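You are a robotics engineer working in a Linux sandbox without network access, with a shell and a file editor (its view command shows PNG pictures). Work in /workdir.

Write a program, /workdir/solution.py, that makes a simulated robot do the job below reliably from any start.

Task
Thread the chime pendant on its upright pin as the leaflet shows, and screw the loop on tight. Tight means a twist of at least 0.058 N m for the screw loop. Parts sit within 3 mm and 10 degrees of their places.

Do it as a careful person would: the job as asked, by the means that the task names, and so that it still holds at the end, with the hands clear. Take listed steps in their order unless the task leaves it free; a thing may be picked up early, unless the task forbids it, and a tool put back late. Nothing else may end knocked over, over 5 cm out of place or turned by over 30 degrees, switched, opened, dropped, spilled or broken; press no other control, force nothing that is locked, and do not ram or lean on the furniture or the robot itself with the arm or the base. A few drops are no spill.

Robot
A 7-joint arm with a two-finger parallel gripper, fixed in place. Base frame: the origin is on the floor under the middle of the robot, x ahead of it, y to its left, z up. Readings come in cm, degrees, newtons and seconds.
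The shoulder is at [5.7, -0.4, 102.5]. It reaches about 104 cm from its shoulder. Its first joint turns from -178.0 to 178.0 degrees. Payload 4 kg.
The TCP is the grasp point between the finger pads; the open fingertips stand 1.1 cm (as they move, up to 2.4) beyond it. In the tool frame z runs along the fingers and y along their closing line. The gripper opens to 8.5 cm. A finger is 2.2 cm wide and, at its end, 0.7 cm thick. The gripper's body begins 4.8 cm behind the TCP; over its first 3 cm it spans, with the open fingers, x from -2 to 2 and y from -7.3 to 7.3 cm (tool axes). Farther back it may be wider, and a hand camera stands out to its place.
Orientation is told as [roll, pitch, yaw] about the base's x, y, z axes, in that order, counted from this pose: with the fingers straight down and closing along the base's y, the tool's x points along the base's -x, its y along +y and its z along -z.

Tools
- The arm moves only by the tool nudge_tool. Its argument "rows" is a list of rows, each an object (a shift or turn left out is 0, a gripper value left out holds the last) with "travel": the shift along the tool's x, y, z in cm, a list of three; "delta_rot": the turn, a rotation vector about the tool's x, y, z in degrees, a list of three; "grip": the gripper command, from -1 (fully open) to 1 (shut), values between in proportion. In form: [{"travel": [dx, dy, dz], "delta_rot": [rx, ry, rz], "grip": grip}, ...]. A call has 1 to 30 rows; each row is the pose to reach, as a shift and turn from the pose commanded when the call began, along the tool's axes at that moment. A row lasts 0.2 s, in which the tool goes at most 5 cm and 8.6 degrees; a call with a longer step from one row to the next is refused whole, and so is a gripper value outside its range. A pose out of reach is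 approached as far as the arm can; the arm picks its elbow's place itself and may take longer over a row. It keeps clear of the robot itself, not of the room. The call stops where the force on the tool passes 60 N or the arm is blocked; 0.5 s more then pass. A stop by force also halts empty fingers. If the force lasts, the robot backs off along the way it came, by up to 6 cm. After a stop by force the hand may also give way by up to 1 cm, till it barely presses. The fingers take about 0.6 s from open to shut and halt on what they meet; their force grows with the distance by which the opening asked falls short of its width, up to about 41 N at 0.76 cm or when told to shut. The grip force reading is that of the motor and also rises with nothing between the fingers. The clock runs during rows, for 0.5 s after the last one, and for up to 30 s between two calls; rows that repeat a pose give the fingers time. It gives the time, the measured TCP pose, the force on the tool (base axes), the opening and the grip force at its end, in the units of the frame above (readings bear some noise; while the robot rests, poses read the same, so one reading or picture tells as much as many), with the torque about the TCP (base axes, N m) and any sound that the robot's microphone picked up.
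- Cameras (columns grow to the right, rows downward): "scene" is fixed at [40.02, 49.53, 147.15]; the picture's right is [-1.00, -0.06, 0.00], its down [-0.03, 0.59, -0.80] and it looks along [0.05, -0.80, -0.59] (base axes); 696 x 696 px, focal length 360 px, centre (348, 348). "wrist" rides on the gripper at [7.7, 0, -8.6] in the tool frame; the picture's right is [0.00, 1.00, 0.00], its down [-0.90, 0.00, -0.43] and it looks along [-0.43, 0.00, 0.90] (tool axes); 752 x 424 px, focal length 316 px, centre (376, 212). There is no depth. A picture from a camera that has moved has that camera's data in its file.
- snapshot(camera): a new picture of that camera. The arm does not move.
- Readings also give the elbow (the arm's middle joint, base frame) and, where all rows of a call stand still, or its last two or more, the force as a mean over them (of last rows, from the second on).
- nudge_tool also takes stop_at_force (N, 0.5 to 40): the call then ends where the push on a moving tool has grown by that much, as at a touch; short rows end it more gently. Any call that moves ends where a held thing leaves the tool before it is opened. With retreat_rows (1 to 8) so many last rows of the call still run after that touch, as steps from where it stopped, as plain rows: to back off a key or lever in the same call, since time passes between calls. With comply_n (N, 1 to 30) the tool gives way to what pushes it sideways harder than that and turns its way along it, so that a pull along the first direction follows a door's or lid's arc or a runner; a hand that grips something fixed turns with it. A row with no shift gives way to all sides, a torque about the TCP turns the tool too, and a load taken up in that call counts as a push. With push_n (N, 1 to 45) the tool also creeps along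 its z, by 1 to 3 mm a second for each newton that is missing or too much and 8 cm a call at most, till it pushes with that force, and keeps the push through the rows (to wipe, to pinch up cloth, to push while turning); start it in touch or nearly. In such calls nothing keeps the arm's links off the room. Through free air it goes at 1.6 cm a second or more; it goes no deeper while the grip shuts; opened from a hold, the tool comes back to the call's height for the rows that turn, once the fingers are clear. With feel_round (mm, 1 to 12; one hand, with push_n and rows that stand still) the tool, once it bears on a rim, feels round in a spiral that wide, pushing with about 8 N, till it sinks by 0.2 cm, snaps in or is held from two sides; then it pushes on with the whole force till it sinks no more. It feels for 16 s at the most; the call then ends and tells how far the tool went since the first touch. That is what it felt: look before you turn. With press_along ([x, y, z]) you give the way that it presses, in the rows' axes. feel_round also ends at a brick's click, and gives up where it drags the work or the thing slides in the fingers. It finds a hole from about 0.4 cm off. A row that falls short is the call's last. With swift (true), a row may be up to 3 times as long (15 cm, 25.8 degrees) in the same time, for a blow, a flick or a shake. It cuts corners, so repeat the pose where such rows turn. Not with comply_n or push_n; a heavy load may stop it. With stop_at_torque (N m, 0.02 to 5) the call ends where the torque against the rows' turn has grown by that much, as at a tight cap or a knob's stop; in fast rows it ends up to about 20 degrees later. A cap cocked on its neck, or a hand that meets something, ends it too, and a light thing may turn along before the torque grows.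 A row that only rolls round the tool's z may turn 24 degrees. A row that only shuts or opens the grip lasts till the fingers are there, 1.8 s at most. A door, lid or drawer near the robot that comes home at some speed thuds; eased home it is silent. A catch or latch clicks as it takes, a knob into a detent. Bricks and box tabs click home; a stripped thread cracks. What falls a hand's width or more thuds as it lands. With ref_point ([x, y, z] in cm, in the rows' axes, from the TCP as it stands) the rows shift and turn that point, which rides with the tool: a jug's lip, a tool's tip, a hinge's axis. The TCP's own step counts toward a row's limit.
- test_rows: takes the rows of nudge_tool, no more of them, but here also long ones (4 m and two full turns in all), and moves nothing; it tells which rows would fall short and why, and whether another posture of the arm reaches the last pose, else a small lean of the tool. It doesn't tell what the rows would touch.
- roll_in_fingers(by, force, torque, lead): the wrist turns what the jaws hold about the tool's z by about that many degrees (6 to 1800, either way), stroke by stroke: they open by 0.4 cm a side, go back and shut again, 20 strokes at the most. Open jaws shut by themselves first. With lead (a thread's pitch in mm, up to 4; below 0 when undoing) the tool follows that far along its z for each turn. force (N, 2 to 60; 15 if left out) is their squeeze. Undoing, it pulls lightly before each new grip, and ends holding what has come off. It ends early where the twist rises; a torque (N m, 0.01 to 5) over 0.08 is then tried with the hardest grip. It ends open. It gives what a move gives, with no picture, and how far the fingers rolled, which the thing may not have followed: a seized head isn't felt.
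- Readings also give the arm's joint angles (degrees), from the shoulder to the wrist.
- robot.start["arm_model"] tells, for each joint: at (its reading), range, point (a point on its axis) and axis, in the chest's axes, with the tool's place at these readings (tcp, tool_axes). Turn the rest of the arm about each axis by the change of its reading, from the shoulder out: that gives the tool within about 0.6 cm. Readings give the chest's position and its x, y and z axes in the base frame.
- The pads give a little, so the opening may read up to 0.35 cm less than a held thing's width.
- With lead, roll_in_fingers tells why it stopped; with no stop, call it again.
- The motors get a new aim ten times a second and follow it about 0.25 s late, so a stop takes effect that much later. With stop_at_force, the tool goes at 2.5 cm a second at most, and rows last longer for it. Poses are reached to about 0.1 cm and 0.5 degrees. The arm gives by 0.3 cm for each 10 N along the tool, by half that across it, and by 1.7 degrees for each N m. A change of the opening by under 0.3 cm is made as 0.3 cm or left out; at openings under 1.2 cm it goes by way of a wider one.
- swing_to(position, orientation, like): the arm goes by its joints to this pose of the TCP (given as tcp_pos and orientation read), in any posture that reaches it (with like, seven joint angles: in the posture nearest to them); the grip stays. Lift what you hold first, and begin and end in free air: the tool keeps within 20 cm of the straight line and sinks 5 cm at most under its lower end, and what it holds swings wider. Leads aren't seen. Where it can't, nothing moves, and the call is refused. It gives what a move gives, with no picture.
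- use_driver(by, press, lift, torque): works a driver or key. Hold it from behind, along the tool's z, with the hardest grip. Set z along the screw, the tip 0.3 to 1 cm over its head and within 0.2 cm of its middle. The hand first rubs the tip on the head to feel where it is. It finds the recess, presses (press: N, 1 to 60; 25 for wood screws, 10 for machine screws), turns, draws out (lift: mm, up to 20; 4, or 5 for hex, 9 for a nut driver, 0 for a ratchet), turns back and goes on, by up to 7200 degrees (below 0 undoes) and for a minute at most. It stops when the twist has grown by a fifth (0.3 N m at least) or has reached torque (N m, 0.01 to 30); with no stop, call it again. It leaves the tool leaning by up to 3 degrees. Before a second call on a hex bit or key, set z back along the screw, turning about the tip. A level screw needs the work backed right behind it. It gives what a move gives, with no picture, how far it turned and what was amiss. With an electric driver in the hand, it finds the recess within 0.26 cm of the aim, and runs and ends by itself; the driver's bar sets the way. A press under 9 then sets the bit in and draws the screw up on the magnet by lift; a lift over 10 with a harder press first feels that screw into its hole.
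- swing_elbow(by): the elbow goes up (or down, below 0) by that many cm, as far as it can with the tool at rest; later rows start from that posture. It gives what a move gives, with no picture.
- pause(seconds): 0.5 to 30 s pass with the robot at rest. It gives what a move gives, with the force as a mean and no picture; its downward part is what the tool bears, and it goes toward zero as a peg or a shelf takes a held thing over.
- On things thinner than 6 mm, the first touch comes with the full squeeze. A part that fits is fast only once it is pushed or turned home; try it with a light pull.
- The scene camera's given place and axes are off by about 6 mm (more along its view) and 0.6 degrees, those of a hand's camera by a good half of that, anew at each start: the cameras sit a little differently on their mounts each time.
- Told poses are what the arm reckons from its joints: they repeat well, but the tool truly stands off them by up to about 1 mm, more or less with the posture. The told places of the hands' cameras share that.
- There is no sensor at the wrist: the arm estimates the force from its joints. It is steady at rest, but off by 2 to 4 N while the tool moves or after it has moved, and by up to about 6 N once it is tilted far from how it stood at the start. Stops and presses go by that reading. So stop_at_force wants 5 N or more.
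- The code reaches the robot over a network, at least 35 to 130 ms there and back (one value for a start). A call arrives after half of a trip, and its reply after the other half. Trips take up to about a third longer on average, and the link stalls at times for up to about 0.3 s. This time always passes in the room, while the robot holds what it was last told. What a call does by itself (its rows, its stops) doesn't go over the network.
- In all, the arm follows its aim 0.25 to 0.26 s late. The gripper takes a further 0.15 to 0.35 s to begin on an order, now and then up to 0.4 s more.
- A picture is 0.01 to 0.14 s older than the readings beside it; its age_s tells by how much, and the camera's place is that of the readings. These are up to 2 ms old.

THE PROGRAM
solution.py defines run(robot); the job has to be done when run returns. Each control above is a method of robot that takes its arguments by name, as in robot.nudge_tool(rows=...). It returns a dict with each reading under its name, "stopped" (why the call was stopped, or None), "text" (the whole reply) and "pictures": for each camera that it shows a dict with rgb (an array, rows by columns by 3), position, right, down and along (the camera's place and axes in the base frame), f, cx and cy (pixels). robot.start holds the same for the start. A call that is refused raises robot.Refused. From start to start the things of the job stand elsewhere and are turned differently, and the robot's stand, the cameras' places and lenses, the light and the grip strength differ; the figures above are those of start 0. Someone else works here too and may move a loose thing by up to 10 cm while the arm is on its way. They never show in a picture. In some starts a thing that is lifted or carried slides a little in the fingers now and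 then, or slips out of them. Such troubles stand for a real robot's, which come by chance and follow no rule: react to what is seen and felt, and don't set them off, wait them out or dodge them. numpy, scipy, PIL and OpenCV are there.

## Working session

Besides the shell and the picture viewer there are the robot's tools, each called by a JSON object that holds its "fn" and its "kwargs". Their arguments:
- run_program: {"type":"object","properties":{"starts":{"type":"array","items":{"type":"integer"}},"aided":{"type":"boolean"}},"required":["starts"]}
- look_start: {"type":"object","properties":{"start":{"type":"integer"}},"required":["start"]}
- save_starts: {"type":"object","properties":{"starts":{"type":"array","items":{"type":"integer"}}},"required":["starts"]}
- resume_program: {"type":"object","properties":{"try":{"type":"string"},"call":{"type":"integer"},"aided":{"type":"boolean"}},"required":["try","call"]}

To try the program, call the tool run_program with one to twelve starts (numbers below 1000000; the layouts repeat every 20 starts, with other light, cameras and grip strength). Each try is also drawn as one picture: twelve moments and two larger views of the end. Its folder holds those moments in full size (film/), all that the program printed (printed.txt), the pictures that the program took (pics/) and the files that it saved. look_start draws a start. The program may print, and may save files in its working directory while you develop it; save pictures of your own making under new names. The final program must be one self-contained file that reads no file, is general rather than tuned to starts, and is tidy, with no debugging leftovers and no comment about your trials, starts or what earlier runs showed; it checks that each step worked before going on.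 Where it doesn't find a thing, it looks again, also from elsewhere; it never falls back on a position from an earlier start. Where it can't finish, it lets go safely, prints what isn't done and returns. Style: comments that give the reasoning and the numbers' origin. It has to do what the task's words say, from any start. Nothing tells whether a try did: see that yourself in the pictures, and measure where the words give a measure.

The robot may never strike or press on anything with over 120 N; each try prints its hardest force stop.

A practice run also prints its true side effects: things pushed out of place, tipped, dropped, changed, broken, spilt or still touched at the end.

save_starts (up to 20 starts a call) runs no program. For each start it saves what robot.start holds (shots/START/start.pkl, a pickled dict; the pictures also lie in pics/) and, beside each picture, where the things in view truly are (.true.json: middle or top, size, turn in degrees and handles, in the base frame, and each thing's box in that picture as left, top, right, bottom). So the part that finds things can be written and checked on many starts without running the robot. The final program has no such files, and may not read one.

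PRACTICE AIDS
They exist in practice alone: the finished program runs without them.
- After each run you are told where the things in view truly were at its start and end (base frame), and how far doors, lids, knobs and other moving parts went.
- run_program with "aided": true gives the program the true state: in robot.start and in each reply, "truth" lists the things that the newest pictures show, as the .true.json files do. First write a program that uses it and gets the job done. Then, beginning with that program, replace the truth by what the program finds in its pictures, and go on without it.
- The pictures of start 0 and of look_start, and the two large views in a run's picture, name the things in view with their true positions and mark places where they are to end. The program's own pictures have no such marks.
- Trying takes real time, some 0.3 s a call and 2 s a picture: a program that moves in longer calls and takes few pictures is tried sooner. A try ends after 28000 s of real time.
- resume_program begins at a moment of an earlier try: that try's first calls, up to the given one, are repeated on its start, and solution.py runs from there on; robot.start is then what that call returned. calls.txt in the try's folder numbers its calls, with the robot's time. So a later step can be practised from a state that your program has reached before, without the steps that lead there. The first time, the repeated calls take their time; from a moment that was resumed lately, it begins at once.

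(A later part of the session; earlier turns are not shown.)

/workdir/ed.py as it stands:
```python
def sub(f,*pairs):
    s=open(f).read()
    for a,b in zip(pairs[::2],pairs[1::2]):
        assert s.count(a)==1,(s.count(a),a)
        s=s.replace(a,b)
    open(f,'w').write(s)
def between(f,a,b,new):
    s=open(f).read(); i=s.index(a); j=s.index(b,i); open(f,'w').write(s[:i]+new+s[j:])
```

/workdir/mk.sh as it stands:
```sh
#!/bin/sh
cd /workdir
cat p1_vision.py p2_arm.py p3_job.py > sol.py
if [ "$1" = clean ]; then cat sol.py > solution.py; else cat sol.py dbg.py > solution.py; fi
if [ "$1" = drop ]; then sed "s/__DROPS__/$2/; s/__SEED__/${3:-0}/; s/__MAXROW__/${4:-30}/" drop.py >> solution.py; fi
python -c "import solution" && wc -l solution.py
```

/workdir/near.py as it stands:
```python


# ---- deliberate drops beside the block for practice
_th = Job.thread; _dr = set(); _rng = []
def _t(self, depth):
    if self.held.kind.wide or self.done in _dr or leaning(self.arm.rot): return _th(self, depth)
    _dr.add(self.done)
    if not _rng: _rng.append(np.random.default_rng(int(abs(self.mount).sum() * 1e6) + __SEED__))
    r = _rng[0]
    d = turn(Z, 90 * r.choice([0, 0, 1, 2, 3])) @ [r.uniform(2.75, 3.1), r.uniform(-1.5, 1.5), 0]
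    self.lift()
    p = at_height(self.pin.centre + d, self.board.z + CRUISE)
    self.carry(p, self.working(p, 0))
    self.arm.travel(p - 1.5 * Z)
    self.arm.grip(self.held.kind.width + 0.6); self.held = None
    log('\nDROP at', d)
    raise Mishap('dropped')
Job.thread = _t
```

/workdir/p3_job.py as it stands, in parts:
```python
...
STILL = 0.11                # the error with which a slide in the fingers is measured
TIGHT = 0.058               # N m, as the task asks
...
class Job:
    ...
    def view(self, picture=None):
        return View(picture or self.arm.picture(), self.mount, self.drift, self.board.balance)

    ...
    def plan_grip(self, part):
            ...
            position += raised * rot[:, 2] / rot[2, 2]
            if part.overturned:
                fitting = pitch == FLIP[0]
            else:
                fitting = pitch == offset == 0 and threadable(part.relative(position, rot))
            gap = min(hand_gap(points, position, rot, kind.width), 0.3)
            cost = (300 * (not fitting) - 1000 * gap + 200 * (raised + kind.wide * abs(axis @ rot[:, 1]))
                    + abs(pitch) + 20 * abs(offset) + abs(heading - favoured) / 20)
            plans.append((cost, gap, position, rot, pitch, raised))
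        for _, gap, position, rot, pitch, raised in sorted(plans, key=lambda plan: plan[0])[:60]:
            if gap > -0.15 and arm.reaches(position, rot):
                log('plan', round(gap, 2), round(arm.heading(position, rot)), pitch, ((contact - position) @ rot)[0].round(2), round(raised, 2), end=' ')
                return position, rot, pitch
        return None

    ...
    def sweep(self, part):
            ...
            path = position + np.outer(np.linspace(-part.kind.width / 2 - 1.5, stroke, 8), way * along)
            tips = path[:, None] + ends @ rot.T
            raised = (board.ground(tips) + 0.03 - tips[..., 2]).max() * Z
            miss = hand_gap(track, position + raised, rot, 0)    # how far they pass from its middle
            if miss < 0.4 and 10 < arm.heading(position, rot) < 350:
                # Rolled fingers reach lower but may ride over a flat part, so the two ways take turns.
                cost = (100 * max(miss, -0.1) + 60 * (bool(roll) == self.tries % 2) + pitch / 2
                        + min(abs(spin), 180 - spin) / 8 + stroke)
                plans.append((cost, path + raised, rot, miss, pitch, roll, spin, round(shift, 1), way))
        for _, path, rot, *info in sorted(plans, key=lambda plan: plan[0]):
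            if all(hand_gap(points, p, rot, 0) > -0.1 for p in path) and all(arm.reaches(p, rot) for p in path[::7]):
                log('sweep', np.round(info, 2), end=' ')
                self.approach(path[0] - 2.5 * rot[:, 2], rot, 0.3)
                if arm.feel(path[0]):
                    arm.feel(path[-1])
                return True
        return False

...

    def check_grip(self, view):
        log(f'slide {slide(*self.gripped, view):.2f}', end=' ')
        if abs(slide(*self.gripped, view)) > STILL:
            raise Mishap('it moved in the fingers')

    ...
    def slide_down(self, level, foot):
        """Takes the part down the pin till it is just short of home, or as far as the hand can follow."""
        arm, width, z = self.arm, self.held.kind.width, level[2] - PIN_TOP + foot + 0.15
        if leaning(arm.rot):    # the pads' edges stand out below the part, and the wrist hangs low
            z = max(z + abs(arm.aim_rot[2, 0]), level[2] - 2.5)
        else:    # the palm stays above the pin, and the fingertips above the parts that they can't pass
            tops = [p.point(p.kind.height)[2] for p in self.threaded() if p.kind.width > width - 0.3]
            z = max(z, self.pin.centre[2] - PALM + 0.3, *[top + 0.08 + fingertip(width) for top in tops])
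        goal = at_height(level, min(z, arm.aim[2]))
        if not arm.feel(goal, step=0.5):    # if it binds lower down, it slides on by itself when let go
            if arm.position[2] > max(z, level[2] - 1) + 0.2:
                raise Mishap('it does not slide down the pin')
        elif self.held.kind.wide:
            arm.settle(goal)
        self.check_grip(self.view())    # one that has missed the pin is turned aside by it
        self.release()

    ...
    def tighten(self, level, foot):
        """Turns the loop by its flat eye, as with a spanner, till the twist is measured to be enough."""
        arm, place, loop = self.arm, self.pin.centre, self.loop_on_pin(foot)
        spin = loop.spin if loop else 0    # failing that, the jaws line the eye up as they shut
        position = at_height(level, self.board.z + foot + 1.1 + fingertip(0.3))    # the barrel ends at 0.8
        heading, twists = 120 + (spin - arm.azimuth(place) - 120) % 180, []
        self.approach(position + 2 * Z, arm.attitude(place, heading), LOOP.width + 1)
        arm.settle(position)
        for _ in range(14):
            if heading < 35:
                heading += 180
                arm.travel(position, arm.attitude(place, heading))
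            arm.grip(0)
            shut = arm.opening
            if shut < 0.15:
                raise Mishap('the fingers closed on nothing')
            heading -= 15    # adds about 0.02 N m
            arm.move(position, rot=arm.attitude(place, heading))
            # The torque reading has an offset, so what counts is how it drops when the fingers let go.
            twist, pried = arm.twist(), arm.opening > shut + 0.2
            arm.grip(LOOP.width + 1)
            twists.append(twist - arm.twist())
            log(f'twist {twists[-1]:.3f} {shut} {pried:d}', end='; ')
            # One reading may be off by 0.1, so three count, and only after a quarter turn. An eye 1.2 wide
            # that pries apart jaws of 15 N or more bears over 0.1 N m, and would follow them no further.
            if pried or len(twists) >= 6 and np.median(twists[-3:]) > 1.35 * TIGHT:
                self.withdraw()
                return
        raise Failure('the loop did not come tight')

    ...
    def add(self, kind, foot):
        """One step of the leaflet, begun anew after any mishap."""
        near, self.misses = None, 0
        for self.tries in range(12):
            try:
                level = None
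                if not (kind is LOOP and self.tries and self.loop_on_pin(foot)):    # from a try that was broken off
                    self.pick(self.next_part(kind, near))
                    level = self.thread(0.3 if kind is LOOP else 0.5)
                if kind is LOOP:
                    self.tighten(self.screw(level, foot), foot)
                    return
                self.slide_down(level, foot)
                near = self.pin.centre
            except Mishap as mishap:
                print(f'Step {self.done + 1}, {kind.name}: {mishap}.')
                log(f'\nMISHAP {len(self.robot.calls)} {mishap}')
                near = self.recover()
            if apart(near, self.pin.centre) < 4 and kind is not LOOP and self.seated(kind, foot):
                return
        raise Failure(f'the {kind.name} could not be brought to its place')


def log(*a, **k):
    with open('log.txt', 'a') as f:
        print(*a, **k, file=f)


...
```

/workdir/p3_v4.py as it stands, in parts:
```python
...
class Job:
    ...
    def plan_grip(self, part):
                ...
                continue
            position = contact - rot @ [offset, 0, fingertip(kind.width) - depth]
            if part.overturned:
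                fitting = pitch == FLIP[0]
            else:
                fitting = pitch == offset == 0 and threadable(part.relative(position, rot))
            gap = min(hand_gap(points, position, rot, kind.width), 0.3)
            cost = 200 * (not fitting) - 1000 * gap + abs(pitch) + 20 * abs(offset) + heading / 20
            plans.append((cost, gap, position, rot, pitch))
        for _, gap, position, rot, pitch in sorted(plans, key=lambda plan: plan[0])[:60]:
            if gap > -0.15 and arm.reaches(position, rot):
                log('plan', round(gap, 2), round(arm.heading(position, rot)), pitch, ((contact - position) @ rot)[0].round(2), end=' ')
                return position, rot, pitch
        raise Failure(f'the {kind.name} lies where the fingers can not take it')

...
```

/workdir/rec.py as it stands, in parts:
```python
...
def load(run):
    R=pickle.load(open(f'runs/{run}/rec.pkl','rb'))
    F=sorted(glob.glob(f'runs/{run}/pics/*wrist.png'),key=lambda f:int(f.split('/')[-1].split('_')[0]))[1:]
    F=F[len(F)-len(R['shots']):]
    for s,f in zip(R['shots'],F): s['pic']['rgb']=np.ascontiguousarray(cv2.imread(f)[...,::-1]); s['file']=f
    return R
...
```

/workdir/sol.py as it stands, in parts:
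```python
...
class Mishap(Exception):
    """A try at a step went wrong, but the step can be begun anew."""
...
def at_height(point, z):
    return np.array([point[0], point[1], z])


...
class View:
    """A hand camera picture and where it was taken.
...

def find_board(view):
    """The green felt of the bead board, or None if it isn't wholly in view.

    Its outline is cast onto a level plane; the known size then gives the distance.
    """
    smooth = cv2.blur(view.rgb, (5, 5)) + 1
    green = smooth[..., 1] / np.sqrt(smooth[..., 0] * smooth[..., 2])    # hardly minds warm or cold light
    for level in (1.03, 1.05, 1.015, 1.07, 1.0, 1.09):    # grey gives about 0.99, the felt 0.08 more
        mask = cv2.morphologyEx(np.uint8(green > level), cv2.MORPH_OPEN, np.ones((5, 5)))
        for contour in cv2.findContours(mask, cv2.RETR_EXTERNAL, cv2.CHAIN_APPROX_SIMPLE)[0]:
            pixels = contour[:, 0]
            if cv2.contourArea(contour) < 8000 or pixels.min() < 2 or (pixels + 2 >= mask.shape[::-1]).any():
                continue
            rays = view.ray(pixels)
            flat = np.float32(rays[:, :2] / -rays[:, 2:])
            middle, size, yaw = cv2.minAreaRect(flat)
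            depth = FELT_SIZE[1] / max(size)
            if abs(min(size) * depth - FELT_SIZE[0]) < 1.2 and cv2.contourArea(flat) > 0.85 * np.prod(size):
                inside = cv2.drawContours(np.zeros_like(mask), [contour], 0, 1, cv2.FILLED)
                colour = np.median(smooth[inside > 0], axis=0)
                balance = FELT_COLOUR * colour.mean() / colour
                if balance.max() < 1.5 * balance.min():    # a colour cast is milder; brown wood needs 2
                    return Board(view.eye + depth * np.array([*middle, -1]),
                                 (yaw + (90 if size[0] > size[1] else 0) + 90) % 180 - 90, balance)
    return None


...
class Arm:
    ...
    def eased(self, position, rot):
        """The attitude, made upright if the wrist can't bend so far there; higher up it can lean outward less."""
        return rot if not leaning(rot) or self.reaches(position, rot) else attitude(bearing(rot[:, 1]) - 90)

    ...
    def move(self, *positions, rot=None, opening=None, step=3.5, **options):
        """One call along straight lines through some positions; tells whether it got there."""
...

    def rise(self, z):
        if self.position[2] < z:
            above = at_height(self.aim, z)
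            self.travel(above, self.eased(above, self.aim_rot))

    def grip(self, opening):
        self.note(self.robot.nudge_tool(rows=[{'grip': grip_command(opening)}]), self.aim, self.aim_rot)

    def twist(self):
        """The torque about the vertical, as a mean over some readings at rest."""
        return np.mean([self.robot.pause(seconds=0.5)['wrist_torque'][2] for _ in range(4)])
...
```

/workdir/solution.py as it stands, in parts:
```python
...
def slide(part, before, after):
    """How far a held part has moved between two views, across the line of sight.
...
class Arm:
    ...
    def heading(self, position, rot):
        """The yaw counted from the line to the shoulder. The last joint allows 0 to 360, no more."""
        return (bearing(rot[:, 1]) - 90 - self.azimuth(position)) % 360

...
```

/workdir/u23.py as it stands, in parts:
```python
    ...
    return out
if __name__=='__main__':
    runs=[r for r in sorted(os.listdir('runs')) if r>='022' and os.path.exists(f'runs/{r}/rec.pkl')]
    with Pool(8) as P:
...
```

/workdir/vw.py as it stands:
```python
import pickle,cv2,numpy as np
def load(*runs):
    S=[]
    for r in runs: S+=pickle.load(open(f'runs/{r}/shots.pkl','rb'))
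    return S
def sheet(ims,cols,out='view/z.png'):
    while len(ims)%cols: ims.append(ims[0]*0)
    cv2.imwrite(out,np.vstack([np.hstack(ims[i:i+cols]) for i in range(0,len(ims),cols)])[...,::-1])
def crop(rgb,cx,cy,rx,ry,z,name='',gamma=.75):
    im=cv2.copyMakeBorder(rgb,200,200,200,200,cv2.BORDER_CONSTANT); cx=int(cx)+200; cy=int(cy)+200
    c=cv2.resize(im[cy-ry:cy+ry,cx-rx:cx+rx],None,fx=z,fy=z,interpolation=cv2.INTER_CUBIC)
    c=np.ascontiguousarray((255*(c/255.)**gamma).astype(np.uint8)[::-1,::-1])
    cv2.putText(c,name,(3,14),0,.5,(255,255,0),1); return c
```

```bash
cd /workdir && cat > e7.py <<'EOF'
from ed import *
sub('p3_job.py',
"""    def check_grip(self, view):
        log(f'slide {slide(*self.gripped, view):.2f}', end=' ')
        if abs(slide(*self.gripped, view)) > STILL:
""","""    def check_grip(self, view, limit=STILL):
        log(f'slide {slide(*self.gripped, view):.2f}', end=' ')
        if abs(slide(*self.gripped, view)) > limit:
""",
"self.check_grip(self.view())    # one that has missed the pin is turned aside by it","self.check_grip(self.view(), 2 * STILL)    # one that has missed the pin is turned well aside by it",
"1.35 * TIGHT","1.6 * TIGHT",
"plans.append((cost, path + raised, rot, miss, pitch, roll, spin, round(shift, 1), way))","plans.append((cost, path + raised, rot))",
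"for _, path, rot, *info in sorted","for _, path, rot in sorted",
"log('sweep', np.round(info, 2), end=' ')","log('sweep', part.centre - board.centre, path[0] - board.centre, rot[:, 2], round(arm.heading(path[0], rot)), end=' ')",
"plans.append((cost, gap, position, rot, pitch, raised))","plans.append((cost, gap, position, rot, pitch))",
"for _, gap, position, rot, pitch, raised in sorted","for _, gap, position, rot, pitch in sorted",
"((contact - position) @ rot)[0].round(2), round(raised, 2), end=' ')","((contact - position) @ rot)[0].round(2), (((contact - position) @ rot)[2] - tip + depth).round(2), end=' ')",
)
EOF
python e7.py; ./mk.sh; sed 's/__SEED__/2/' near.py >> solution.py
```

```text
1454 solution.py
```

{"fn": "run_program", "kwargs": {"starts": [1,3,5,6], "aided": true}}

```text
start 1: the program ran to its end; ended at 745 s after 456 calls; force stops 0; side effects: none; picture: runs/040_start1/film.png
truly, at the start (base frame, cm): fluted spacer middle [50.0, -8.0, 92.1], turned -90.0 degrees; pierced dome middle [59.5, 10.0, 92.6], turned -90.0 degrees; chime ball middle [50.0, 18.5, 92.6], turned -90.0 degrees; gilt band middle [59.5, 18.5, 92.3], turned -90.0 degrees; pierced dome middle [59.5, -10.0, 92.6], turned -90.0 degrees; fluted spacer middle [50.0, -13.2, 92.1], turned -90.0 degrees; turquoise bead middle [55.9, -18.5, 92.4], turned -90.0 degrees; fluted spacer middle [50.0, -18.5, 92.1], turned -90.0 degrees; carnelian bead middle [61.7, -18.5, 92.3], turned -90.0 degrees; screw loop middle [49.3, 0.0, 93.0], turned -90.0 degrees; pendant pin middle [55.5, 0.0, 96.8], turned -90.0 degrees
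truly, at the end (base frame, cm): fluted spacer middle [55.5, -0.1, 94.3], turned -100.0 degrees; pierced dome middle [55.5, 0.0, 95.3], turned -31.0 degrees; chime ball middle [57.3, -4.9, 91.9], turned -48.0 degrees; gilt band middle [59.5, 18.5, 92.3], turned -90.0 degrees; pierced dome middle [59.5, -10.0, 92.6], turned -90.0 degrees; fluted spacer middle [50.0, -13.2, 92.1], turned -90.0 degrees; turquoise bead middle [55.9, -18.5, 92.4], turned -90.0 degrees; lapis bead middle [50.0, 13.2, 92.3], turned -90.0 degrees; fluted spacer middle [50.0, -18.5, 92.1], turned -90.0 degrees; carnelian bead middle [61.7, -18.5, 92.3], turned -90.0 degrees; screw loop middle [49.3, 0.0, 93.0], turned -90.0 degrees; pendant pin middle [55.5, 0.0, 96.8], turned -90.0 degrees; pendant leaflet middle [74.5, 0.8, 102.0], turned -90.0 degrees; bead board middle [55.5, 0.0, 91.4], turned -90.0 degrees; binding wire spool middle [76.0, -22.5, 92.5], turned -90.0 degrees; silver ring middle [74.3, -31.3, 90.6], turned -90.0 degrees
Step 1, carnelian bead: dropped.
Step 1, carnelian bead: it had to be pushed into the open.
Step 1, carnelian bead: it has to be set down for a better grip.
Step 2, fluted spacer: dropped.
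Step 2, fluted spacer: it had to be pushed into the open.
Step 2, fluted spacer: it had to be pushed into the open.
Step 2, fluted spacer: it had to be pushed into the open.
Step 2, fluted spacer: it has to be set down for a better grip.
Step 4, chime ball: dropped.
Step 4, chime ball: it had to be pushed into the open.
Stopped: the arm could not get to where it was needed. Not done: chime ball, gilt band, pierced dome (cap), fluted spacer, turquoise bead, lapis bead, fluted spacer, carnelian bead, screw loop

start 3: the program ran to its end; ended at 1302 s after 794 calls; force stops 0; side effects: none; picture: runs/040_start3/film.png
truly, at the start (base frame, cm): carnelian bead middle [60.0, 13.0, 92.3], turned -90.0 degrees; pierced dome middle [69.5, 15.0, 92.6], turned -90.0 degrees; chime ball middle [60.0, 23.5, 92.6], turned -90.0 degrees; gilt band middle [69.5, 23.5, 92.3], turned -90.0 degrees; pierced dome middle [69.5, -5.0, 92.6], turned -90.0 degrees; fluted spacer middle [60.0, -8.2, 92.1], turned -90.0 degrees; turquoise bead middle [65.9, -13.5, 92.4], turned -90.0 degrees; lapis bead middle [60.0, 18.2, 92.3], turned -90.0 degrees; fluted spacer middle [60.0, -13.5, 92.1], turned -90.0 degrees
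truly, at the end (base frame, cm): fluted spacer middle [60.5, 5.4, 91.4], turned 49.0 degrees; pierced dome middle [65.5, 5.0, 95.3], turned -30.0 degrees; chime ball middle [65.5, 5.0, 95.7], turned 121.0 degrees; gilt band middle [65.5, 5.0, 96.2], turned -26.0 degrees; pierced dome middle [65.5, 5.0, 97.0], turned -11.0 degrees; turquoise bead middle [65.9, -13.5, 92.4], turned -90.0 degrees; fluted spacer middle [60.0, -13.5, 92.1], turned -90.0 degrees; carnelian bead middle [71.7, -13.5, 92.3], turned -90.0 degrees; screw loop middle [59.3, 5.0, 93.0], turned -90.0 degrees; pendant pin middle [65.5, 5.0, 96.8], turned -90.0 degrees; bead board middle [65.5, 5.0, 91.4], turned -90.0 degrees; pendant leaflet middle [84.5, 5.8, 102.0], turned -90.0 degrees; binding wire spool middle [86.0, -17.5, 92.5], turned -90.0 degrees; medium doming die middle [86.0, 32.0, 92.6], turned -90.0 degrees; silver ring middle [84.3, -26.3, 90.6], turned -90.0 degrees; silver ring middle [86.7, -26.3, 90.6], turned -90.0 degrees
Step 1, carnelian bead: dropped.
Step 1, carnelian bead: it had to be pushed into the open.
Step 2, fluted spacer: dropped.
Step 2, fluted spacer: it had to be pushed into the open.
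Step 2, fluted spacer: it had to be pushed into the open.
Step 2, fluted spacer: it had to be pushed into the open.
Step 2, fluted spacer: it had to be pushed into the open.
Step 2, fluted spacer: it had to be pushed into the open.
Step 2, fluted spacer: it had to be pushed into the open.
Step 2, fluted spacer: it had to be pushed into the open.
Step 2, fluted spacer: the fingers did not close on its width.
Step 2, fluted spacer: it has to be set down for a better grip.
Step 4, chime ball: dropped.
Step 5, gilt band: it moved in the fingers.
Step 7, fluted spacer: dropped.
Stopped: the fluted spacer lies where the fingers can not take it. Not done: fluted spacer, turquoise bead, lapis bead, fluted spacer, carnelian bead, screw loop

start 5: the program ran to its end; ended at 3237 s after 1767 calls; force stops 0; side effects: none; picture: runs/040_start5/film.png
truly, at the start (base frame, cm): carnelian bead middle [50.0, 13.0, 92.3], turned -90.0 degrees; fluted spacer middle [50.0, -3.0, 92.1], turned -90.0 degrees; pierced dome middle [59.5, 15.0, 92.6], turned -90.0 degrees; chime ball middle [50.0, 23.5, 92.6], turned -90.0 degrees; gilt band middle [59.5, 23.5, 92.3], turned -90.0 degrees; pierced dome middle [59.5, -5.0, 92.6], turned -90.0 degrees; fluted spacer middle [50.0, -8.2, 92.1], turned -90.0 degrees; turquoise bead middle [55.9, -13.5, 92.4], turned -90.0 degrees; lapis bead middle [50.0, 18.2, 92.3], turned -90.0 degrees; fluted spacer middle [50.0, -13.5, 92.1], turned -90.0 degrees; carnelian bead middle [61.7, -13.5, 92.3], turned -90.0 degrees; screw loop middle [49.3, 5.0, 93.0], turned -90.0 degrees; pendant pin middle [55.5, 5.0, 96.8], turned -90.0 degrees; bead board middle [55.5, 5.0, 91.4], turned -90.0 degrees; silver ring middle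 [73.5, -28.7, 90.6], turned -90.0 degrees; silver ring middle [74.3, -26.3, 90.6], turned -90.0 degrees
truly, at the end (base frame, cm): fluted spacer middle [55.5, 5.0, 100.4], turned -136.0 degrees; pierced dome middle [55.6, 5.0, 95.3], turned -31.0 degrees; chime ball middle [55.5, 5.0, 95.7], turned 13.0 degrees; gilt band middle [55.6, 5.0, 96.2], turned -38.0 degrees; pierced dome middle [55.6, 5.0, 97.0], turned -9.0 degrees; fluted spacer middle [55.5, 5.0, 94.3], turned 61.0 degrees; turquoise bead middle [55.5, 5.0, 98.8], turned 16.0 degrees; lapis bead middle [55.5, 5.0, 99.7], turned -7.0 degrees; fluted spacer middle [55.5, 5.0, 98.0], turned -39.0 degrees; carnelian bead middle [55.5, 5.0, 101.1], turned -140.0 degrees; screw loop middle [55.5, 5.0, 102.7], turned 114.0 degrees; bead board middle [55.5, 5.0, 91.4], turned -90.0 degrees; pendant leaflet middle [74.5, 5.8, 102.0], turned -90.0 degrees; medium doming die middle [76.0, 32.0, 92.6], turned -90.0 degrees; chain-nose pliers handle middle [93.6, 10.5, 90.4], turned to 0.0 degrees (shut 0.0, open 28.0); parts dish middle [75.5, -28.0, 90.9], turned -90.0 degrees
truly, parts that move: chain-nose pliers handle turns from 0 (shut) to 28 (open) degrees: 0 at the start, 0 to 0 on the way, 0 at the end
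Step 1, carnelian bead: dropped.
Step 1, carnelian bead: it had to be pushed into the open.
Step 2, fluted spacer: dropped.
Step 2, fluted spacer: it had to be pushed into the open.
Step 2, fluted spacer: it had to be pushed into the open.
Step 4, chime ball: dropped.
Step 4, chime ball: it has to be set down for a better grip.
Step 7, fluted spacer: dropped.
Step 8, turquoise bead: dropped.
Step 8, turquoise bead: it had to be pushed into the open.
Step 9, lapis bead: dropped.
Step 9, lapis bead: it had to be pushed into the open.
Step 9, lapis bead: it has to be set down for a better grip.
Step 10, fluted spacer: dropped.
Step 10, fluted spacer: it had to be pushed into the open.
Step 10, fluted spacer: it had to be pushed into the open.
Step 11, carnelian bead: dropped.
Step 11, carnelian bead: it had to be pushed into the open.
Step 12, screw loop: dropped.
Step 12, screw loop: it had to be pushed into the open.
Step 12, screw loop: it had to be pushed into the open.
Step 12, screw loop: it had to be pushed into the open.
Step 12, screw loop: it has to be set down for a better grip.
Step 12, screw loop: it moved in the fingers.
Step 12, screw loop: the fingers closed on nothing.
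Step 12, screw loop: the fingers did not close on its width.
Step 12, screw loop: it has to be set down for a better grip.
The pendant is threaded and its loop is tight.

start 6: the program ran to its end; ended at 1678 s after 1064 calls; force stops 0; side effects: none; picture: runs/040_start6/film.png
truly, at the start (base frame, cm): carnelian bead middle [50.0, 3.0, 92.3], turned -90.0 degrees; fluted spacer middle [50.0, -13.0, 92.1], turned -90.0 degrees; pierced dome middle [59.5, 5.0, 92.6], turned -90.0 degrees; chime ball middle [50.0, 13.5, 92.6], turned -90.0 degrees; gilt band middle [59.5, 13.5, 92.3], turned -90.0 degrees; pierced dome middle [59.5, -15.0, 92.6], turned -90.0 degrees; fluted spacer middle [50.0, -18.2, 92.1], turned -90.0 degrees; turquoise bead middle [55.9, -23.5, 92.4], turned -90.0 degrees; lapis bead middle [50.0, 8.2, 92.3], turned -90.0 degrees; fluted spacer middle [50.0, -23.5, 92.1], turned -90.0 degrees; carnelian bead middle [61.7, -23.5, 92.3], turned -90.0 degrees; screw loop middle [49.3, -5.0, 93.0], turned -90.0 degrees; pendant pin middle [55.5, -5.0, 96.8], turned -90.0 degrees; bead board middle [55.5, -5.0, 91.4], turned -90.0 degrees; pendant leaflet middle [74.5, -4.2, 102.0], turned -90.0 degrees
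truly, at the end (base frame, cm): gilt band middle [55.6, -5.0, 96.2], turned -40.0 degrees; pierced dome middle [55.6, -5.0, 97.0], turned -11.0 degrees
truly, parts that move: spark button slides from 0 (shut) to 5 (open) mm: -0 at the start, -0 to -0 on the way, -0 at the end; gas knob turns from 0 (shut) to 90 (open) degrees: 0 at the start, 0 to 0 on the way, 0 at the end; sweeps drawer slides from 0 (shut) to 260 (open) mm: 0 at the start, 0 to 0 on the way, 0 at the end
Step 1, carnelian bead: dropped.
Step 1, carnelian bead: it had to be pushed into the open.
Step 2, fluted spacer: dropped.
Step 2, fluted spacer: it had to be pushed into the open.
Step 2, fluted spacer: it had to be pushed into the open.
Step 2, fluted spacer: it had to be pushed into the open.
Step 2, fluted spacer: it had to be pushed into the open.
Step 2, fluted spacer: it slipped out of the fingers.
Step 2, fluted spacer: the fingers did not close on its width.
Step 2, fluted spacer: it had to be pushed into the open.
Step 2, fluted spacer: it is not where it was.
Step 3, pierced dome (cup): it moved in the fingers.
Step 4, chime ball: dropped.
Step 7, fluted spacer: dropped.
Step 7, fluted spacer: it had to be pushed into the open.
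Step 7, fluted spacer: it had to be pushed into the open.
Step 7, fluted spacer: it had to be pushed into the open.
Step 7, fluted spacer: it had to be pushed into the open.
Step 7, fluted spacer: the fingers did not close on its width.
Step 7, fluted spacer: it had to be pushed into the open.
Step 7, fluted spacer: it had to be pushed into the open.
Step 7, fluted spacer: it has to be set down for a better grip.
Step 8, turquoise bead: dropped.
Stopped: the bead board was not found. Not done: turquoise bead, lapis bead, fluted spacer, carnelian bead, screw loop
```

```bash
cd /workdir && tail -12 runs/040_start1/log.txt | cut -c1-220; echo; tail -22 runs/040_start6/log.txt | cut -c1-220; echo; for s in 1 3 5 6; do echo $s; grep -A3 'found fluted' runs/040_start$s/log.txt | grep '^sweep\|^plan' | cut -c1-170; done
```

```text
seat [ 0.    0.   -1.82] 0 0.74 False
seat [ 0.    0.   -1.92] 0 0.74 False
found chime ball [58.39 -0.9  91.94] 0 [0. 0. 1.] 1.33
plan 0.25 341 17 0.75 0.27 sweep [ 2.98 -0.92  0.7 ] [3.99 1.38 2.72] [-0.29  0.   -0.96] 347   stop 446 move<_m<feel<sweep<pick<add [59.45, -2.68, 94.24] [1.7, 0.9, 2.9] 0.24 stopped in row 13: the force on the tool cha
  stop 448 move<_m<feel<sweep<pick<add [59.47, -2.91, 93.91] [0.8, -1.9, 3.5] 0.24 stopped in row 4: the force on the tool changed by as much a
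  stop 450 move<_m<feel<sweep<pick<add [59.31, -3.0, 93.9] [0.0, -2.1, 1.9] 0.24 stopped in row 4: the force on the tool changed by as much a

MISHAP 450 it had to be pushed into the open
  short 453 [ 60.5  -3.  106.4] [ 60.32  -3.02 106.49] [-3.3, 15.2, -12.6] [0.0, 49.2, 11.7, 29.2, -7.3, 117.5, 174.2]
  short 454 [ 60.5  -3.  106.4] [ 60.32  -3.03 106.46] [-3.3, 15.2, -12.6] [-0.1, 49.2, 11.7, 29.2, -7.3, 117.5, 174.2]
  short 455 [ 60.5  -3.  106.4] [ 60.32  -3.05 106.56] [-2.8, 15.2, -13.0] [-0.4, 49.1, 11.4, 29.3, -7.7, 117.4, 173.9]
  short 456 [ 60.5  -3.  106.4] [ 60.32  -3.05 106.55] [-2.8, 15.2, -13.0] [-0.4, 49.1, 11.4, 29.3, -7.7, 117.4, 173.9]

  stop 901 move<_m<feel<sweep<pick<add [54.27, -9.66, 93.54] [-0.9, 0.7, 4.3] 0.24 stopped in row 2: the force on the tool changed by as much a

MISHAP 901 it had to be pushed into the open
found fluted spacer [57.9  -8.35 91.49] 0 [0. 0. 1.] 1.45
plan -0.01 290 25 -0.75 0.22 sweep [ 2.45 -3.31  0.25] [ 0.25 -3.92  2.71] [ 0.    0.29 -0.96] 280   stop 938 move<_m<feel<sweep<pick<add [58.74, -9.08, 94.17] [0.8, 0.0, 1.9] 0.32 stopped in row 10: the force on the too
  stop 940 move<_m<feel<sweep<pick<add [58.58, -9.01, 94.18] [0.3, 1.5, 0.4] 0.0 stopped in row 2: the force on the tool changed by as much a

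MISHAP 940 it had to be pushed into the open
  short 944 [ 58.5 -10.2 120.5] [ 57.63  -9.96 119.51] [1.7, 16.5, -89.7] [-29.3, 40.5, -37.8, 26.5, 7.9, 117.2, 92.9]
found fluted spacer [58.62 -8.27 91.49] 0 [0. 0. 1.] 1.69
plan 0.25 320 25 -0.75 0.22 hover luted spacer [0.01 0.  ] 1.9 grip [-0.72 -0.01  2.34] 1.34 1.4 20 
MISHAP 972 it has to be set down for a better grip
found fluted spacer [55.44  9.01 91.49] 0 [0. 0. 1.] 1.68
plan 0.3 20 0 0.0 0.08 hover luted spacer [0.   0.03] 1.67 grip [-0.06 -0.04  2.25] 1.51 1.4 20 slide -0.04 pitch 0 tip [ 0.02 -0.04  0.  ] 1.33 slide 0.00 slide -0.04 seat [ 0.    0.   -0.12] 0 1.32 True
plan 0.3 20 0 0.0 -0.3 hover rquoise bead [-0.01 -0.03] 1.76 grip [ 0.05 -0.02  1.71] 1.27 1.48 18 
DROP at [3.   0.26 0.  ]

MISHAP 1038 dropped
seat [0.   0.   0.24] 0 -0.02 False
seat [0.   0.   2.42] 0 0.19 False
seat [0.   0.   1.39] 0 -0.04 False
seat [0.   0.   2.46] 0 0.36 False

1
sweep [-1.03  2.93  0.25] [1.17 3.82 2.68] [-0.   -0.24 -0.97] 266   stop 208 move<_m<feel<sweep<pick<add [54.05, 3.88, 94.14] [0.9, 0.9, 3.1] 0.2 stopped in row 9: the f
sweep [-2.37  2.77  0.25] [-1.49  3.27  2.29] [ 0.54 -0.   -0.84] 266   stop 249 move<_m<feel<sweep<pick<add [53.59, 3.32, 94.0] [0.0, -1.9, 1.7] 0.36 stopped in row 7: t
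plan -0.01 140 25 -0.75 0.22 sweep [-3.09  2.76  0.25] [-3.9   0.56  2.71] [ 0.29 -0.   -0.96] 179   stop 285 move<_m<feel<sweep<pick<add [51.55, 4.2, 94.15] [-0.9, -0.6,
plan 0.3 130 17 -0.75 0.18 hover luted spacer [ 0.06 -0.  ] 1.82 grip [-0.8  -0.12  2.37] 0.82 1.4 18 
plan 0.3 140 0 0.0 0.08 hover luted spacer [0.   0.03] 1.78 grip [-0.02 -0.03  2.29] 1.45 1.4 20 slide -0.04 pitch 0 tip [ 0.03 -0.06  0.  ] 1.26 slide 0.00 slide 0.00 se
plan 0.3 20 0 0.0 -0.45 hover d dome (cup) [-0.01 -0.01] 1.59 grip [ 0.   -0.01  1.89] 1.27 4.08 18 slide 0.00 pitch 0 tip [ 0.03 -0.03  0.  ] 1.37 slide 0.00 slide 0.00 
plan 0.3 20 0 0.0 -0.35 hover chime ball [ 0.05 -0.  ] 1.7 hole 0.84 3 [-0.04 -0.04  1.  ] grip [ 0.04 -0.09  1.76] 1.1 1.56 16 
3
sweep [ 1.02 -2.9   0.25] [-1.18 -3.91  2.71] [-0.    0.29 -0.96] 269 
sweep [ 1.49 -2.79  0.25] [ 2.36 -3.78  2.39] [ 0.54  0.2  -0.81] 274   stop 223 move<_m<feel<sweep<pick<add [66.15, 1.34, 93.81] [1.1, 0.8, 3.1] 0.31 stopped in row 7: t
sweep [ 1.13 -2.81  0.25] [-1.07 -3.92  2.71] [-0.    0.29 -0.96] 269 
sweep [ 1.59 -2.79  0.25] [ 2.46 -3.78  2.39] [ 0.54  0.2  -0.81] 274   stop 306 move<_m<feel<sweep<pick<add [65.74, 1.24, 93.76] [0.8, -2.4, 3.5] 0.31 stopped in row 8: 
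sweep [ 0.72 -2.82  0.25] [-1.48 -3.93  2.71] [-0.    0.29 -0.96] 269 
sweep [ 0.89 -2.8   0.25] [ 1.77 -3.79  2.39] [ 0.54  0.2  -0.81] 274   stop 396 move<_m<feel<sweep<pick<add [62.53, 1.18, 93.79] [0.8, -0.4, 2.5] 0.2 stopped in row 14: 
sweep [-2.87 -2.65  0.25] [-3.89 -0.45  2.71] [ 0.29  0.   -0.96] 175   stop 430 move<_m<feel<sweep<pick<add [61.72, 3.13, 93.96] [0.0, -0.5, 0.1] 0.27 stopped in row 6: 
plan 0.3 200 8 -0.4 0.18 hover luted spacer [0.03 0.03] 1.54 
plan 0.3 40 -17 0.75 0.18 hover luted spacer [0.   0.01] 1.61 grip [0.62 0.01 2.34] 1.43 1.39 20 
plan 0.3 80 0 0.0 0.08 hover luted spacer [ 0.02 -0.03] 1.74 grip [-0.08 -0.01  2.22] 1.46 1.39 19 slide -0.04 pitch 0 tip [-0.   -0.02  0.  ] 1.26 slide 0.00 slide -0.04
plan 0.3 20 0 0.0 -0.45 hover d dome (cup) [-0.01  0.01] 1.43 grip [ 0.03 -0.06  1.99] 1.03 4.08 19 slide 0.04 pitch 0 tip [-0.02 -0.02  0.  ] 1.24 slide 0.06 slide 0.00 
plan 0.3 20 0 0.0 -0.35 hover chime ball [0.03 0.02] 1.68 hole 0.78 3 [-0.01 -0.05  1.  ] grip [0.08 0.02 1.69] 1.12 1.56 18 
5
sweep [-2.74  0.83  0.25] [-3.95 -1.37  2.71] [ 0.29  0.   -0.96] 176   stop 192 move<_m<feel<sweep<pick<add [51.56, 7.1, 94.0] [0.1, 1.7, 1.4] 0.21 stopped in row 11: th
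sweep [-2.67  1.07  0.25] [-3.27  0.19  2.29] [ 0.   -0.54 -0.84] 174   stop 228 move<_m<feel<sweep<pick<add [52.3, 6.68, 93.64] [-0.3, -1.6, 2.6] 0.17 stopped in row 6: 
plan 0.3 20 0 0.0 0.08 hover luted spacer [-0.03  0.01] 1.8 grip [-0.07 -0.01  2.27] 1.44 1.36 20 slide -0.04 pitch 0 tip [0.   0.07 0.  ] 1.06 slide 0.00 slide 0.00 seat
plan 0.3 20 0 0.0 -0.45 hover d dome (cup) [-0.01  0.02] 1.54 grip [0.05 0.01 1.96] 0.99 4.07 19 slide 0.06 pitch 0 tip [0.01 0.15 0.  ] 1.09 slide 0.06 slide 0.00 seat [
plan 0.3 20 0 0.0 -0.35 hover chime ball [0.04 0.06] 1.69 hole 0.87 3 [-0.02 -0.05  1.  ] grip [-0.02 -0.14  1.73] 1.01 1.55 17 
plan 0.3 100 0 0.0 0.08 hover luted spacer [0.05 0.06] 1.81 grip [-0.02 -0.07  2.27] 1.47 1.41 20 slide -0.04 pitch 0 tip [0.01 0.1  0.  ] 1.1 slide 0.00 slide -0.02 seat
plan 0.3 20 0 0.0 -0.3 hover rquoise bead [0.02 0.03] 1.82 grip [ 0.01 -0.06  1.79] 1.32 1.47 18 
sweep [-2.89 -1.2   0.25] [-3.9   1.    2.71] [ 0.29  0.   -0.96] 173   stop 879 move<_m<feel<sweep<pick<add [51.57, 2.43, 94.04] [-0.6, -1.0, 3.3] 0.32 stopped in row 11
sweep [-2.63 -1.4   0.25] [-3.73 -0.53  2.42] [-0.    0.54 -0.84] 189   stop 915 move<_m<feel<sweep<pick<add [51.71, -0.04, 93.71] [-1.1, -0.3, 5.3] 0.4 stopped in row 13
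plan 0.26 210 0 0.0 0.08 hover luted spacer [-0.03  0.04] 1.67 grip [-0.1  -0.05  2.28] 1.44 1.41 19 slide -0.04 pitch 0 tip [-0.    0.06  0.  ] 0.81 slide 0.00 slide -0.
plan 0.3 20 0 0.0 -0.3 hover rnelian bead [-0.04  0.02] 1.76 grip [ 0.   -0.05  1.87] 1.3 1.28 18 
6
sweep [ 2.97 -1.17  0.25] [3.88 1.03 2.71] [-0.29  0.   -0.96] 330 
sweep [ 2.77 -1.79  0.25] [3.87 1.73 2.29] [-0.25 -0.54 -0.8 ] 332   stop 222 move<_m<feel<sweep<pick<add [59.3, -6.31, 93.63] [-0.9, -1.0, -2.2] 0.32 stopped in row 10: 
sweep [ 2.37 -3.01  0.25] [ 0.17 -3.92  2.71] [ 0.    0.29 -0.96] 280 
plan -0.02 330 25 -0.75 0.22 sweep [ 3.1  -2.88  0.25] [4.   0.65 2.29] [-0.25 -0.54 -0.8 ] 333   stop 301 move<_m<feel<sweep<pick<add [59.44, -4.57, 93.66] [-1.3, -1.6, 
plan -0.02 330 25 -0.75 0.22 sweep [ 3.1  -2.87  0.25] [ 3.91 -0.67  2.72] [-0.29  0.   -0.96] 18   stop 345 move<_m<feel<sweep<pick<add [59.37, -8.9, 94.07] [0.5, -1.1, 
plan 0.3 130 -17 0.75 0.18 hover luted spacer [0.07 0.  ] 1.67   stop 384 grip<pick<add [58.24, -8.96, 94.32] [0.2, 0.6, -0.3] 1.04 stopped in row 1: the held thing left 
plan 0.3 130 -17 0.75 0.18 sweep [ 2.63 -3.81  0.25] [ 0.43 -4.22  2.71] [ 0.    0.29 -0.96] 281   stop 424 move<_m<feel<sweep<pick<add [57.76, -9.29, 94.14] [-2.6, -1.2,
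plan 0.09 210 0 0.0 0.08 hover luted spacer [0.33 0.08] 0.84 
plan 0.09 30 0 0.0 0.08 hover luted spacer [ 0.05 -0.03] 1.72 grip [-0.09 -0.01  2.19] 1.54 1.4 19 slide -0.04 pitch 0 tip [-0.01 -0.01  0.  ] 1.19 slide 0.00 slide -0.04
plan 0.3 20 0 0.0 -0.45 hover d dome (cup) [-0.02 -0.01] 1.59 grip [-0.05 -0.03  1.95] 1.35 4.07 18 slide 0.28 
sweep [ 3.05 -0.91  0.25] [4.17 1.29 2.72] [-0.29  0.   -0.96] 15 
sweep [ 2.87 -1.48  0.25] [ 4.32 -0.6   2.53] [-0.1   0.54 -0.83] 348 
sweep [ 2.79 -2.17  0.25] [4.2  0.03 2.72] [-0.29  0.   -0.96] 17 
sweep [ 2.75 -2.27  0.25] [ 3.55 -1.4   2.62] [ 0.    0.54 -0.84] 327 
plan 0.12 110 -25 0.75 0.22 hover luted spacer [ 0.04 -0.  ] 1.51 
plan -0.01 290 25 -0.75 0.22 sweep [ 2.44 -3.31  0.25] [-1.09 -4.6   2.29] [ 0.54  0.24 -0.8 ] 313   stop 899 move<_m<feel<sweep<pick<add [54.48, -9.71, 93.6] [-1.4, 0.5,
plan -0.01 290 25 -0.75 0.22 sweep [ 2.45 -3.31  0.25] [ 0.25 -3.92  2.71] [ 0.    0.29 -0.96] 280   stop 938 move<_m<feel<sweep<pick<add [58.74, -9.08, 94.17] [0.8, 0.0,
plan 0.25 320 25 -0.75 0.22 hover luted spacer [0.01 0.  ] 1.9 grip [-0.72 -0.01  2.34] 1.34 1.4 20 
plan 0.3 20 0 0.0 0.08 hover luted spacer [0.   0.03] 1.67 grip [-0.06 -0.04  2.25] 1.51 1.4 20 slide -0.04 pitch 0 tip [ 0.02 -0.04  0.  ] 1.33 slide 0.00 slide -0.04 se
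plan 0.3 20 0 0.0 -0.3 hover rquoise bead [-0.01 -0.03] 1.76 grip [ 0.05 -0.02  1.71] 1.27 1.48 18 
```

```bash
cd /workdir && cat > u25.py <<'EOF'
from rec import *
from sol import *
R=load('040_start6'); ims=[]
S=[s for s in R['shots'] if 'overview' in s['name']]
print(R['board'])
for s in S:
    b=find_board(View(s['pic'],R['mount'],R['drift'])); print(s['call'],s['last']['tcp_pos'],s['last']['orientation'],b and (b.centre,round(b.yaw,1)))
for s in [S[-9]]+S[-8:-3]: ims.append(cv2.resize(s['pic']['rgb'],None,fx=.7,fy=.7))
cv2.imwrite('view/ov.png',np.vstack([np.hstack(ims[i:i+2]) for i in range(0,6,2)])[...,::-1])
EOF
python u25.py | tail -24
```

```text
320 [40.97, 0.09, 120.5] [0.3, -4.9, 17.9] (array([55.44, -5.02, 91.07]), 0.0)
356 [41.01, 0.01, 120.51] [0.0, -4.9, 17.9] (array([55.47, -5.06, 91.07]), -0.0)
393 [41.03, 0.08, 120.39] [-0.2, -5.2, 17.9] (array([55.44, -5.08, 91.08]), 0.0)
437 [41.01, 0.11, 120.46] [0.0, -5.2, 17.6] (array([55.45, -5.06, 91.08]), 0.0)
462 [40.96, 0.1, 120.53] [-0.2, -4.9, 18.0] (array([55.39, -5.01, 91.18]), 0.0)
527 [41.03, 0.07, 120.44] [-0.2, -5.2, 17.7] (array([55.41, -5.04, 91.11]), -0.1)
588 [40.95, 0.02, 120.5] [0.3, -5.0, 17.8] (array([55.43, -5.03, 91.15]), -0.0)
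715 [40.98, 0.06, 120.49] [-0.2, -4.9, 17.5] (array([55.46, -5.06, 91.1 ]), -0.0)
746 [40.98, 0.04, 120.4] [0.4, -4.8, 17.8] (array([55.45, -5.02, 91.13]), -0.0)
776 [41.04, 0.02, 120.46] [-0.1, -5.1, 17.7] (array([55.44, -5.05, 91.09]), -0.1)
800 [41.03, 0.06, 120.49] [0.1, -4.9, 18.0] (array([55.41, -5.04, 91.09]), -0.0)
830 [41.03, 0.05, 120.48] [0.0, -4.9, 17.6] (array([55.48, -5.07, 91.07]), -0.0)
858 [40.96, -0.01, 120.44] [0.0, -5.2, 18.3] (array([55.44, -5.05, 91.09]), -0.0)
908 [40.96, 0.05, 120.48] [0.0, -5.2, 18.0] (array([55.4 , -5.02, 91.1 ]), 0.0)
947 [41.0, 0.04, 120.47] [-0.1, -5.1, 18.1] (array([55.47, -5.04, 91.06]), -0.0)
989 [41.03, 0.08, 120.46] [0.0, -4.8, 18.0] (array([55.48, -5.03, 91.07]), -0.0)
1050 [40.93, 0.06, 120.43] [-0.3, -5.0, 17.8] None
1052 [38.8, -11.95, 120.45] [0.2, -15.0, -1.8] None
1054 [41.07, 0.07, 120.45] [-0.1, -25.1, 17.9] None
1056 [39.86, 9.01, 120.47] [0.0, -7.7, 33.0] None
1058 [34.64, 20.14, 120.51] [0.0, -15.1, 52.8] None
1060 [32.86, -22.48, 120.4] [0.1, -7.8, -22.0] None
1062 [20.79, -31.7, 120.51] [0.2, -15.0, -47.1] None
1064 [23.49, 30.37, 120.41] [0.0, -15.0, 77.9] None
```

View /workdir/view/ov.png

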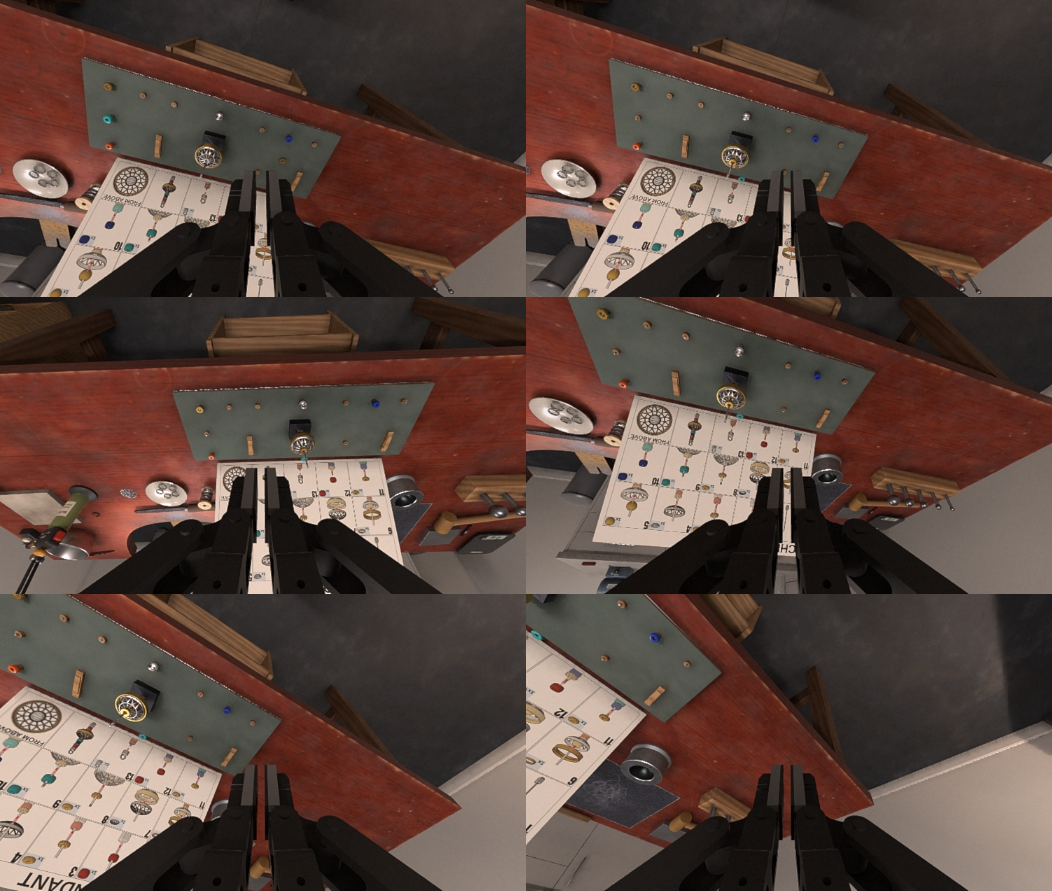

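```bash
cd /workdir && cp sol.py sol_old.py && cat > e8.py <<'EOF'
from ed import *
sub('p1_vision.py',
"""        for contour in cv2.findContours(mask, cv2.RETR_EXTERNAL, cv2.CHAIN_APPROX_SIMPLE)[0]:
            pixels = contour[:, 0]
""",
"""        # With its holes filled, the felt outlasts a coarser filter, but a turquoise bead at its edge does not.
        mask = cv2.morphologyEx(cv2.fillPoly(mask, contours(mask), 1), cv2.MORPH_OPEN, np.ones((15, 15)))
        for contour in contours(mask):
            pixels = contour[:, 0]
""",
"inside = cv2.drawContours(np.zeros_like(mask), [contour], 0, 1, cv2.FILLED)","inside = cv2.fillPoly(np.zeros_like(mask), [contour], 1)",
"""def find_board(view):""",
"""def contours(mask):
    return cv2.findContours(mask, cv2.RETR_EXTERNAL, cv2.CHAIN_APPROX_SIMPLE)[0]


def find_board(view):""")
between('p2_arm.py',"    def rise(self, z):","    def grip(self",
'''    def rise(self, z):
        """Up to a height; near a joint's stop the attitude may give on the way."""
        for _ in range(4):
            if self.position[2] > z - 0.25:
                return
            above = at_height(self.aim, z)
            self.move(above, rot=self.eased(above, self.aim_rot))
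        raise Mishap('the arm could not rise')

''')
sub('p3_job.py',"for self.tries in range(12):","for self.tries in range(16):")
EOF
python e8.py; ./mk.sh; cat > u26.py <<'EOF'
from rec import *
import sol,sol_old,os
from multiprocessing import Pool
def one(run):
    cv2.setNumThreads(1)
    try: R=load(run)
    except Exception: return []
    if R.get('board') is None: return []
    out=[]
    for s in [s for s in R['shots'] if 'overview' in s['name'] and 'rgb' in s['pic']][-10:]:
        try: a,b=[m.find_board(m.View(s['pic'],R['mount'],R['drift'])) for m in (sol_old,sol)]
        except Exception as e: print(run,repr(e)); continue
        out.append((run,s['call'],a and (a.centre,a.yaw),b and (b.centre,b.yaw)))
    return out
if __name__=='__main__':
    runs=[r for r in sorted(os.listdir('runs')) if r>='022' and os.path.exists(f'runs/{r}/rec.pkl')]
    with Pool(8) as P: A=sum(P.map(one,runs),[])
    D=np.array([[*(b[0]-a[0]),b[1]-a[1]] for _,_,a,b in A if a and b]); print(len(A),len(D),D.mean(0),D.std(0),np.abs(D).max(0))
    print('lost',[(r,c) for r,c,a,b in A if a and not b]); print('won',[(r,c,b) for r,c,a,b in A if b and not a])
    print([(r,c,a,b) for r,c,a,b in A if a and b and np.abs(a[0]-b[0]).max()>.3])
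EOF
python u26.py
```

```text
1464 solution.py
329 267 [-0.03  0.    0.01 -0.  ] [0.09 0.01 0.04 0.04] [0.67 0.11 0.21 0.26]
lost [('027_start49', 4), ('027_start49', 49), ('027_start49', 79), ('027_start49', 125), ('027_start49', 173), ('027_start49', 222), ('027_start49', 275), ('027_start49', 331), ('028_start49', 4), ('028_start49', 51), ('028_start49', 85), ('028_start49', 119), ('028_start49', 153), ('028_start49', 187), ('028_start49', 221), ('028_start49', 255), ('028_start49', 289), ('029_start49', 4), ('029_start49', 51), ('029_start49', 85), ('029_start49', 154), ('039_start118', 4)]
won [('029_start47', 1382, (array([ 50.62, -10.07,  91.17]), -0.05910491943359375)), ('034_start58', 269, (array([ 60.52, -10.12,  91.37]), -0.0606231689453125)), ('040_start6', 1050, (array([55.67, -5.05, 91.12]), -0.0506439208984375)), ('040_start6', 1052, (array([55.48, -4.96, 91.02]), 0.14957140386104584))]
[('022_start23', 316, (array([65.76,  4.92, 91.26]), 0.0027056674007326365), (array([65.38,  4.92, 91.26]), 0.0027056674007326365)), ('024_start42', 145, (array([60.66,  0.02, 91.16]), -0.0099029541015625), (array([60.26,  0.03, 91.15]), -0.0295257568359375)), ('024_start42', 224, (array([60.87,  0.1 , 90.95]), -0.0010528564453125), (array([60.19,  0.01, 91.17]), -0.17633819580078125)), ('025_start42', 6, (array([60.72,  0.07, 91.05]), 0.1290956437587738), (array([60.24,  0.02, 91.15]), -0.04639434814453125)), ('025_start42', 169, (array([60.74,  0.07, 91.06]), 0.10072370618581772), (array([60.24,  0.03, 91.16]), -0.026824951171875)), ('026_start42', 6, (array([60.65,  0.01, 91.15]), -0.00336456298828125), (array([60.25,  0.03, 91.13]), -0.00336456298828125)), ('026_start42', 176, (array([60.73,  0.03, 91.05]), 0.08923065662384033), (array([60.24, -0.01, 91.14]), -0.0097198486328125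)), ('030_start109', 4, (array([60.57, -9.97, 91.29]), 0.10994604229927063), (array([60.25, -9.98, 91.29]), 0.10994604229927063))]
```

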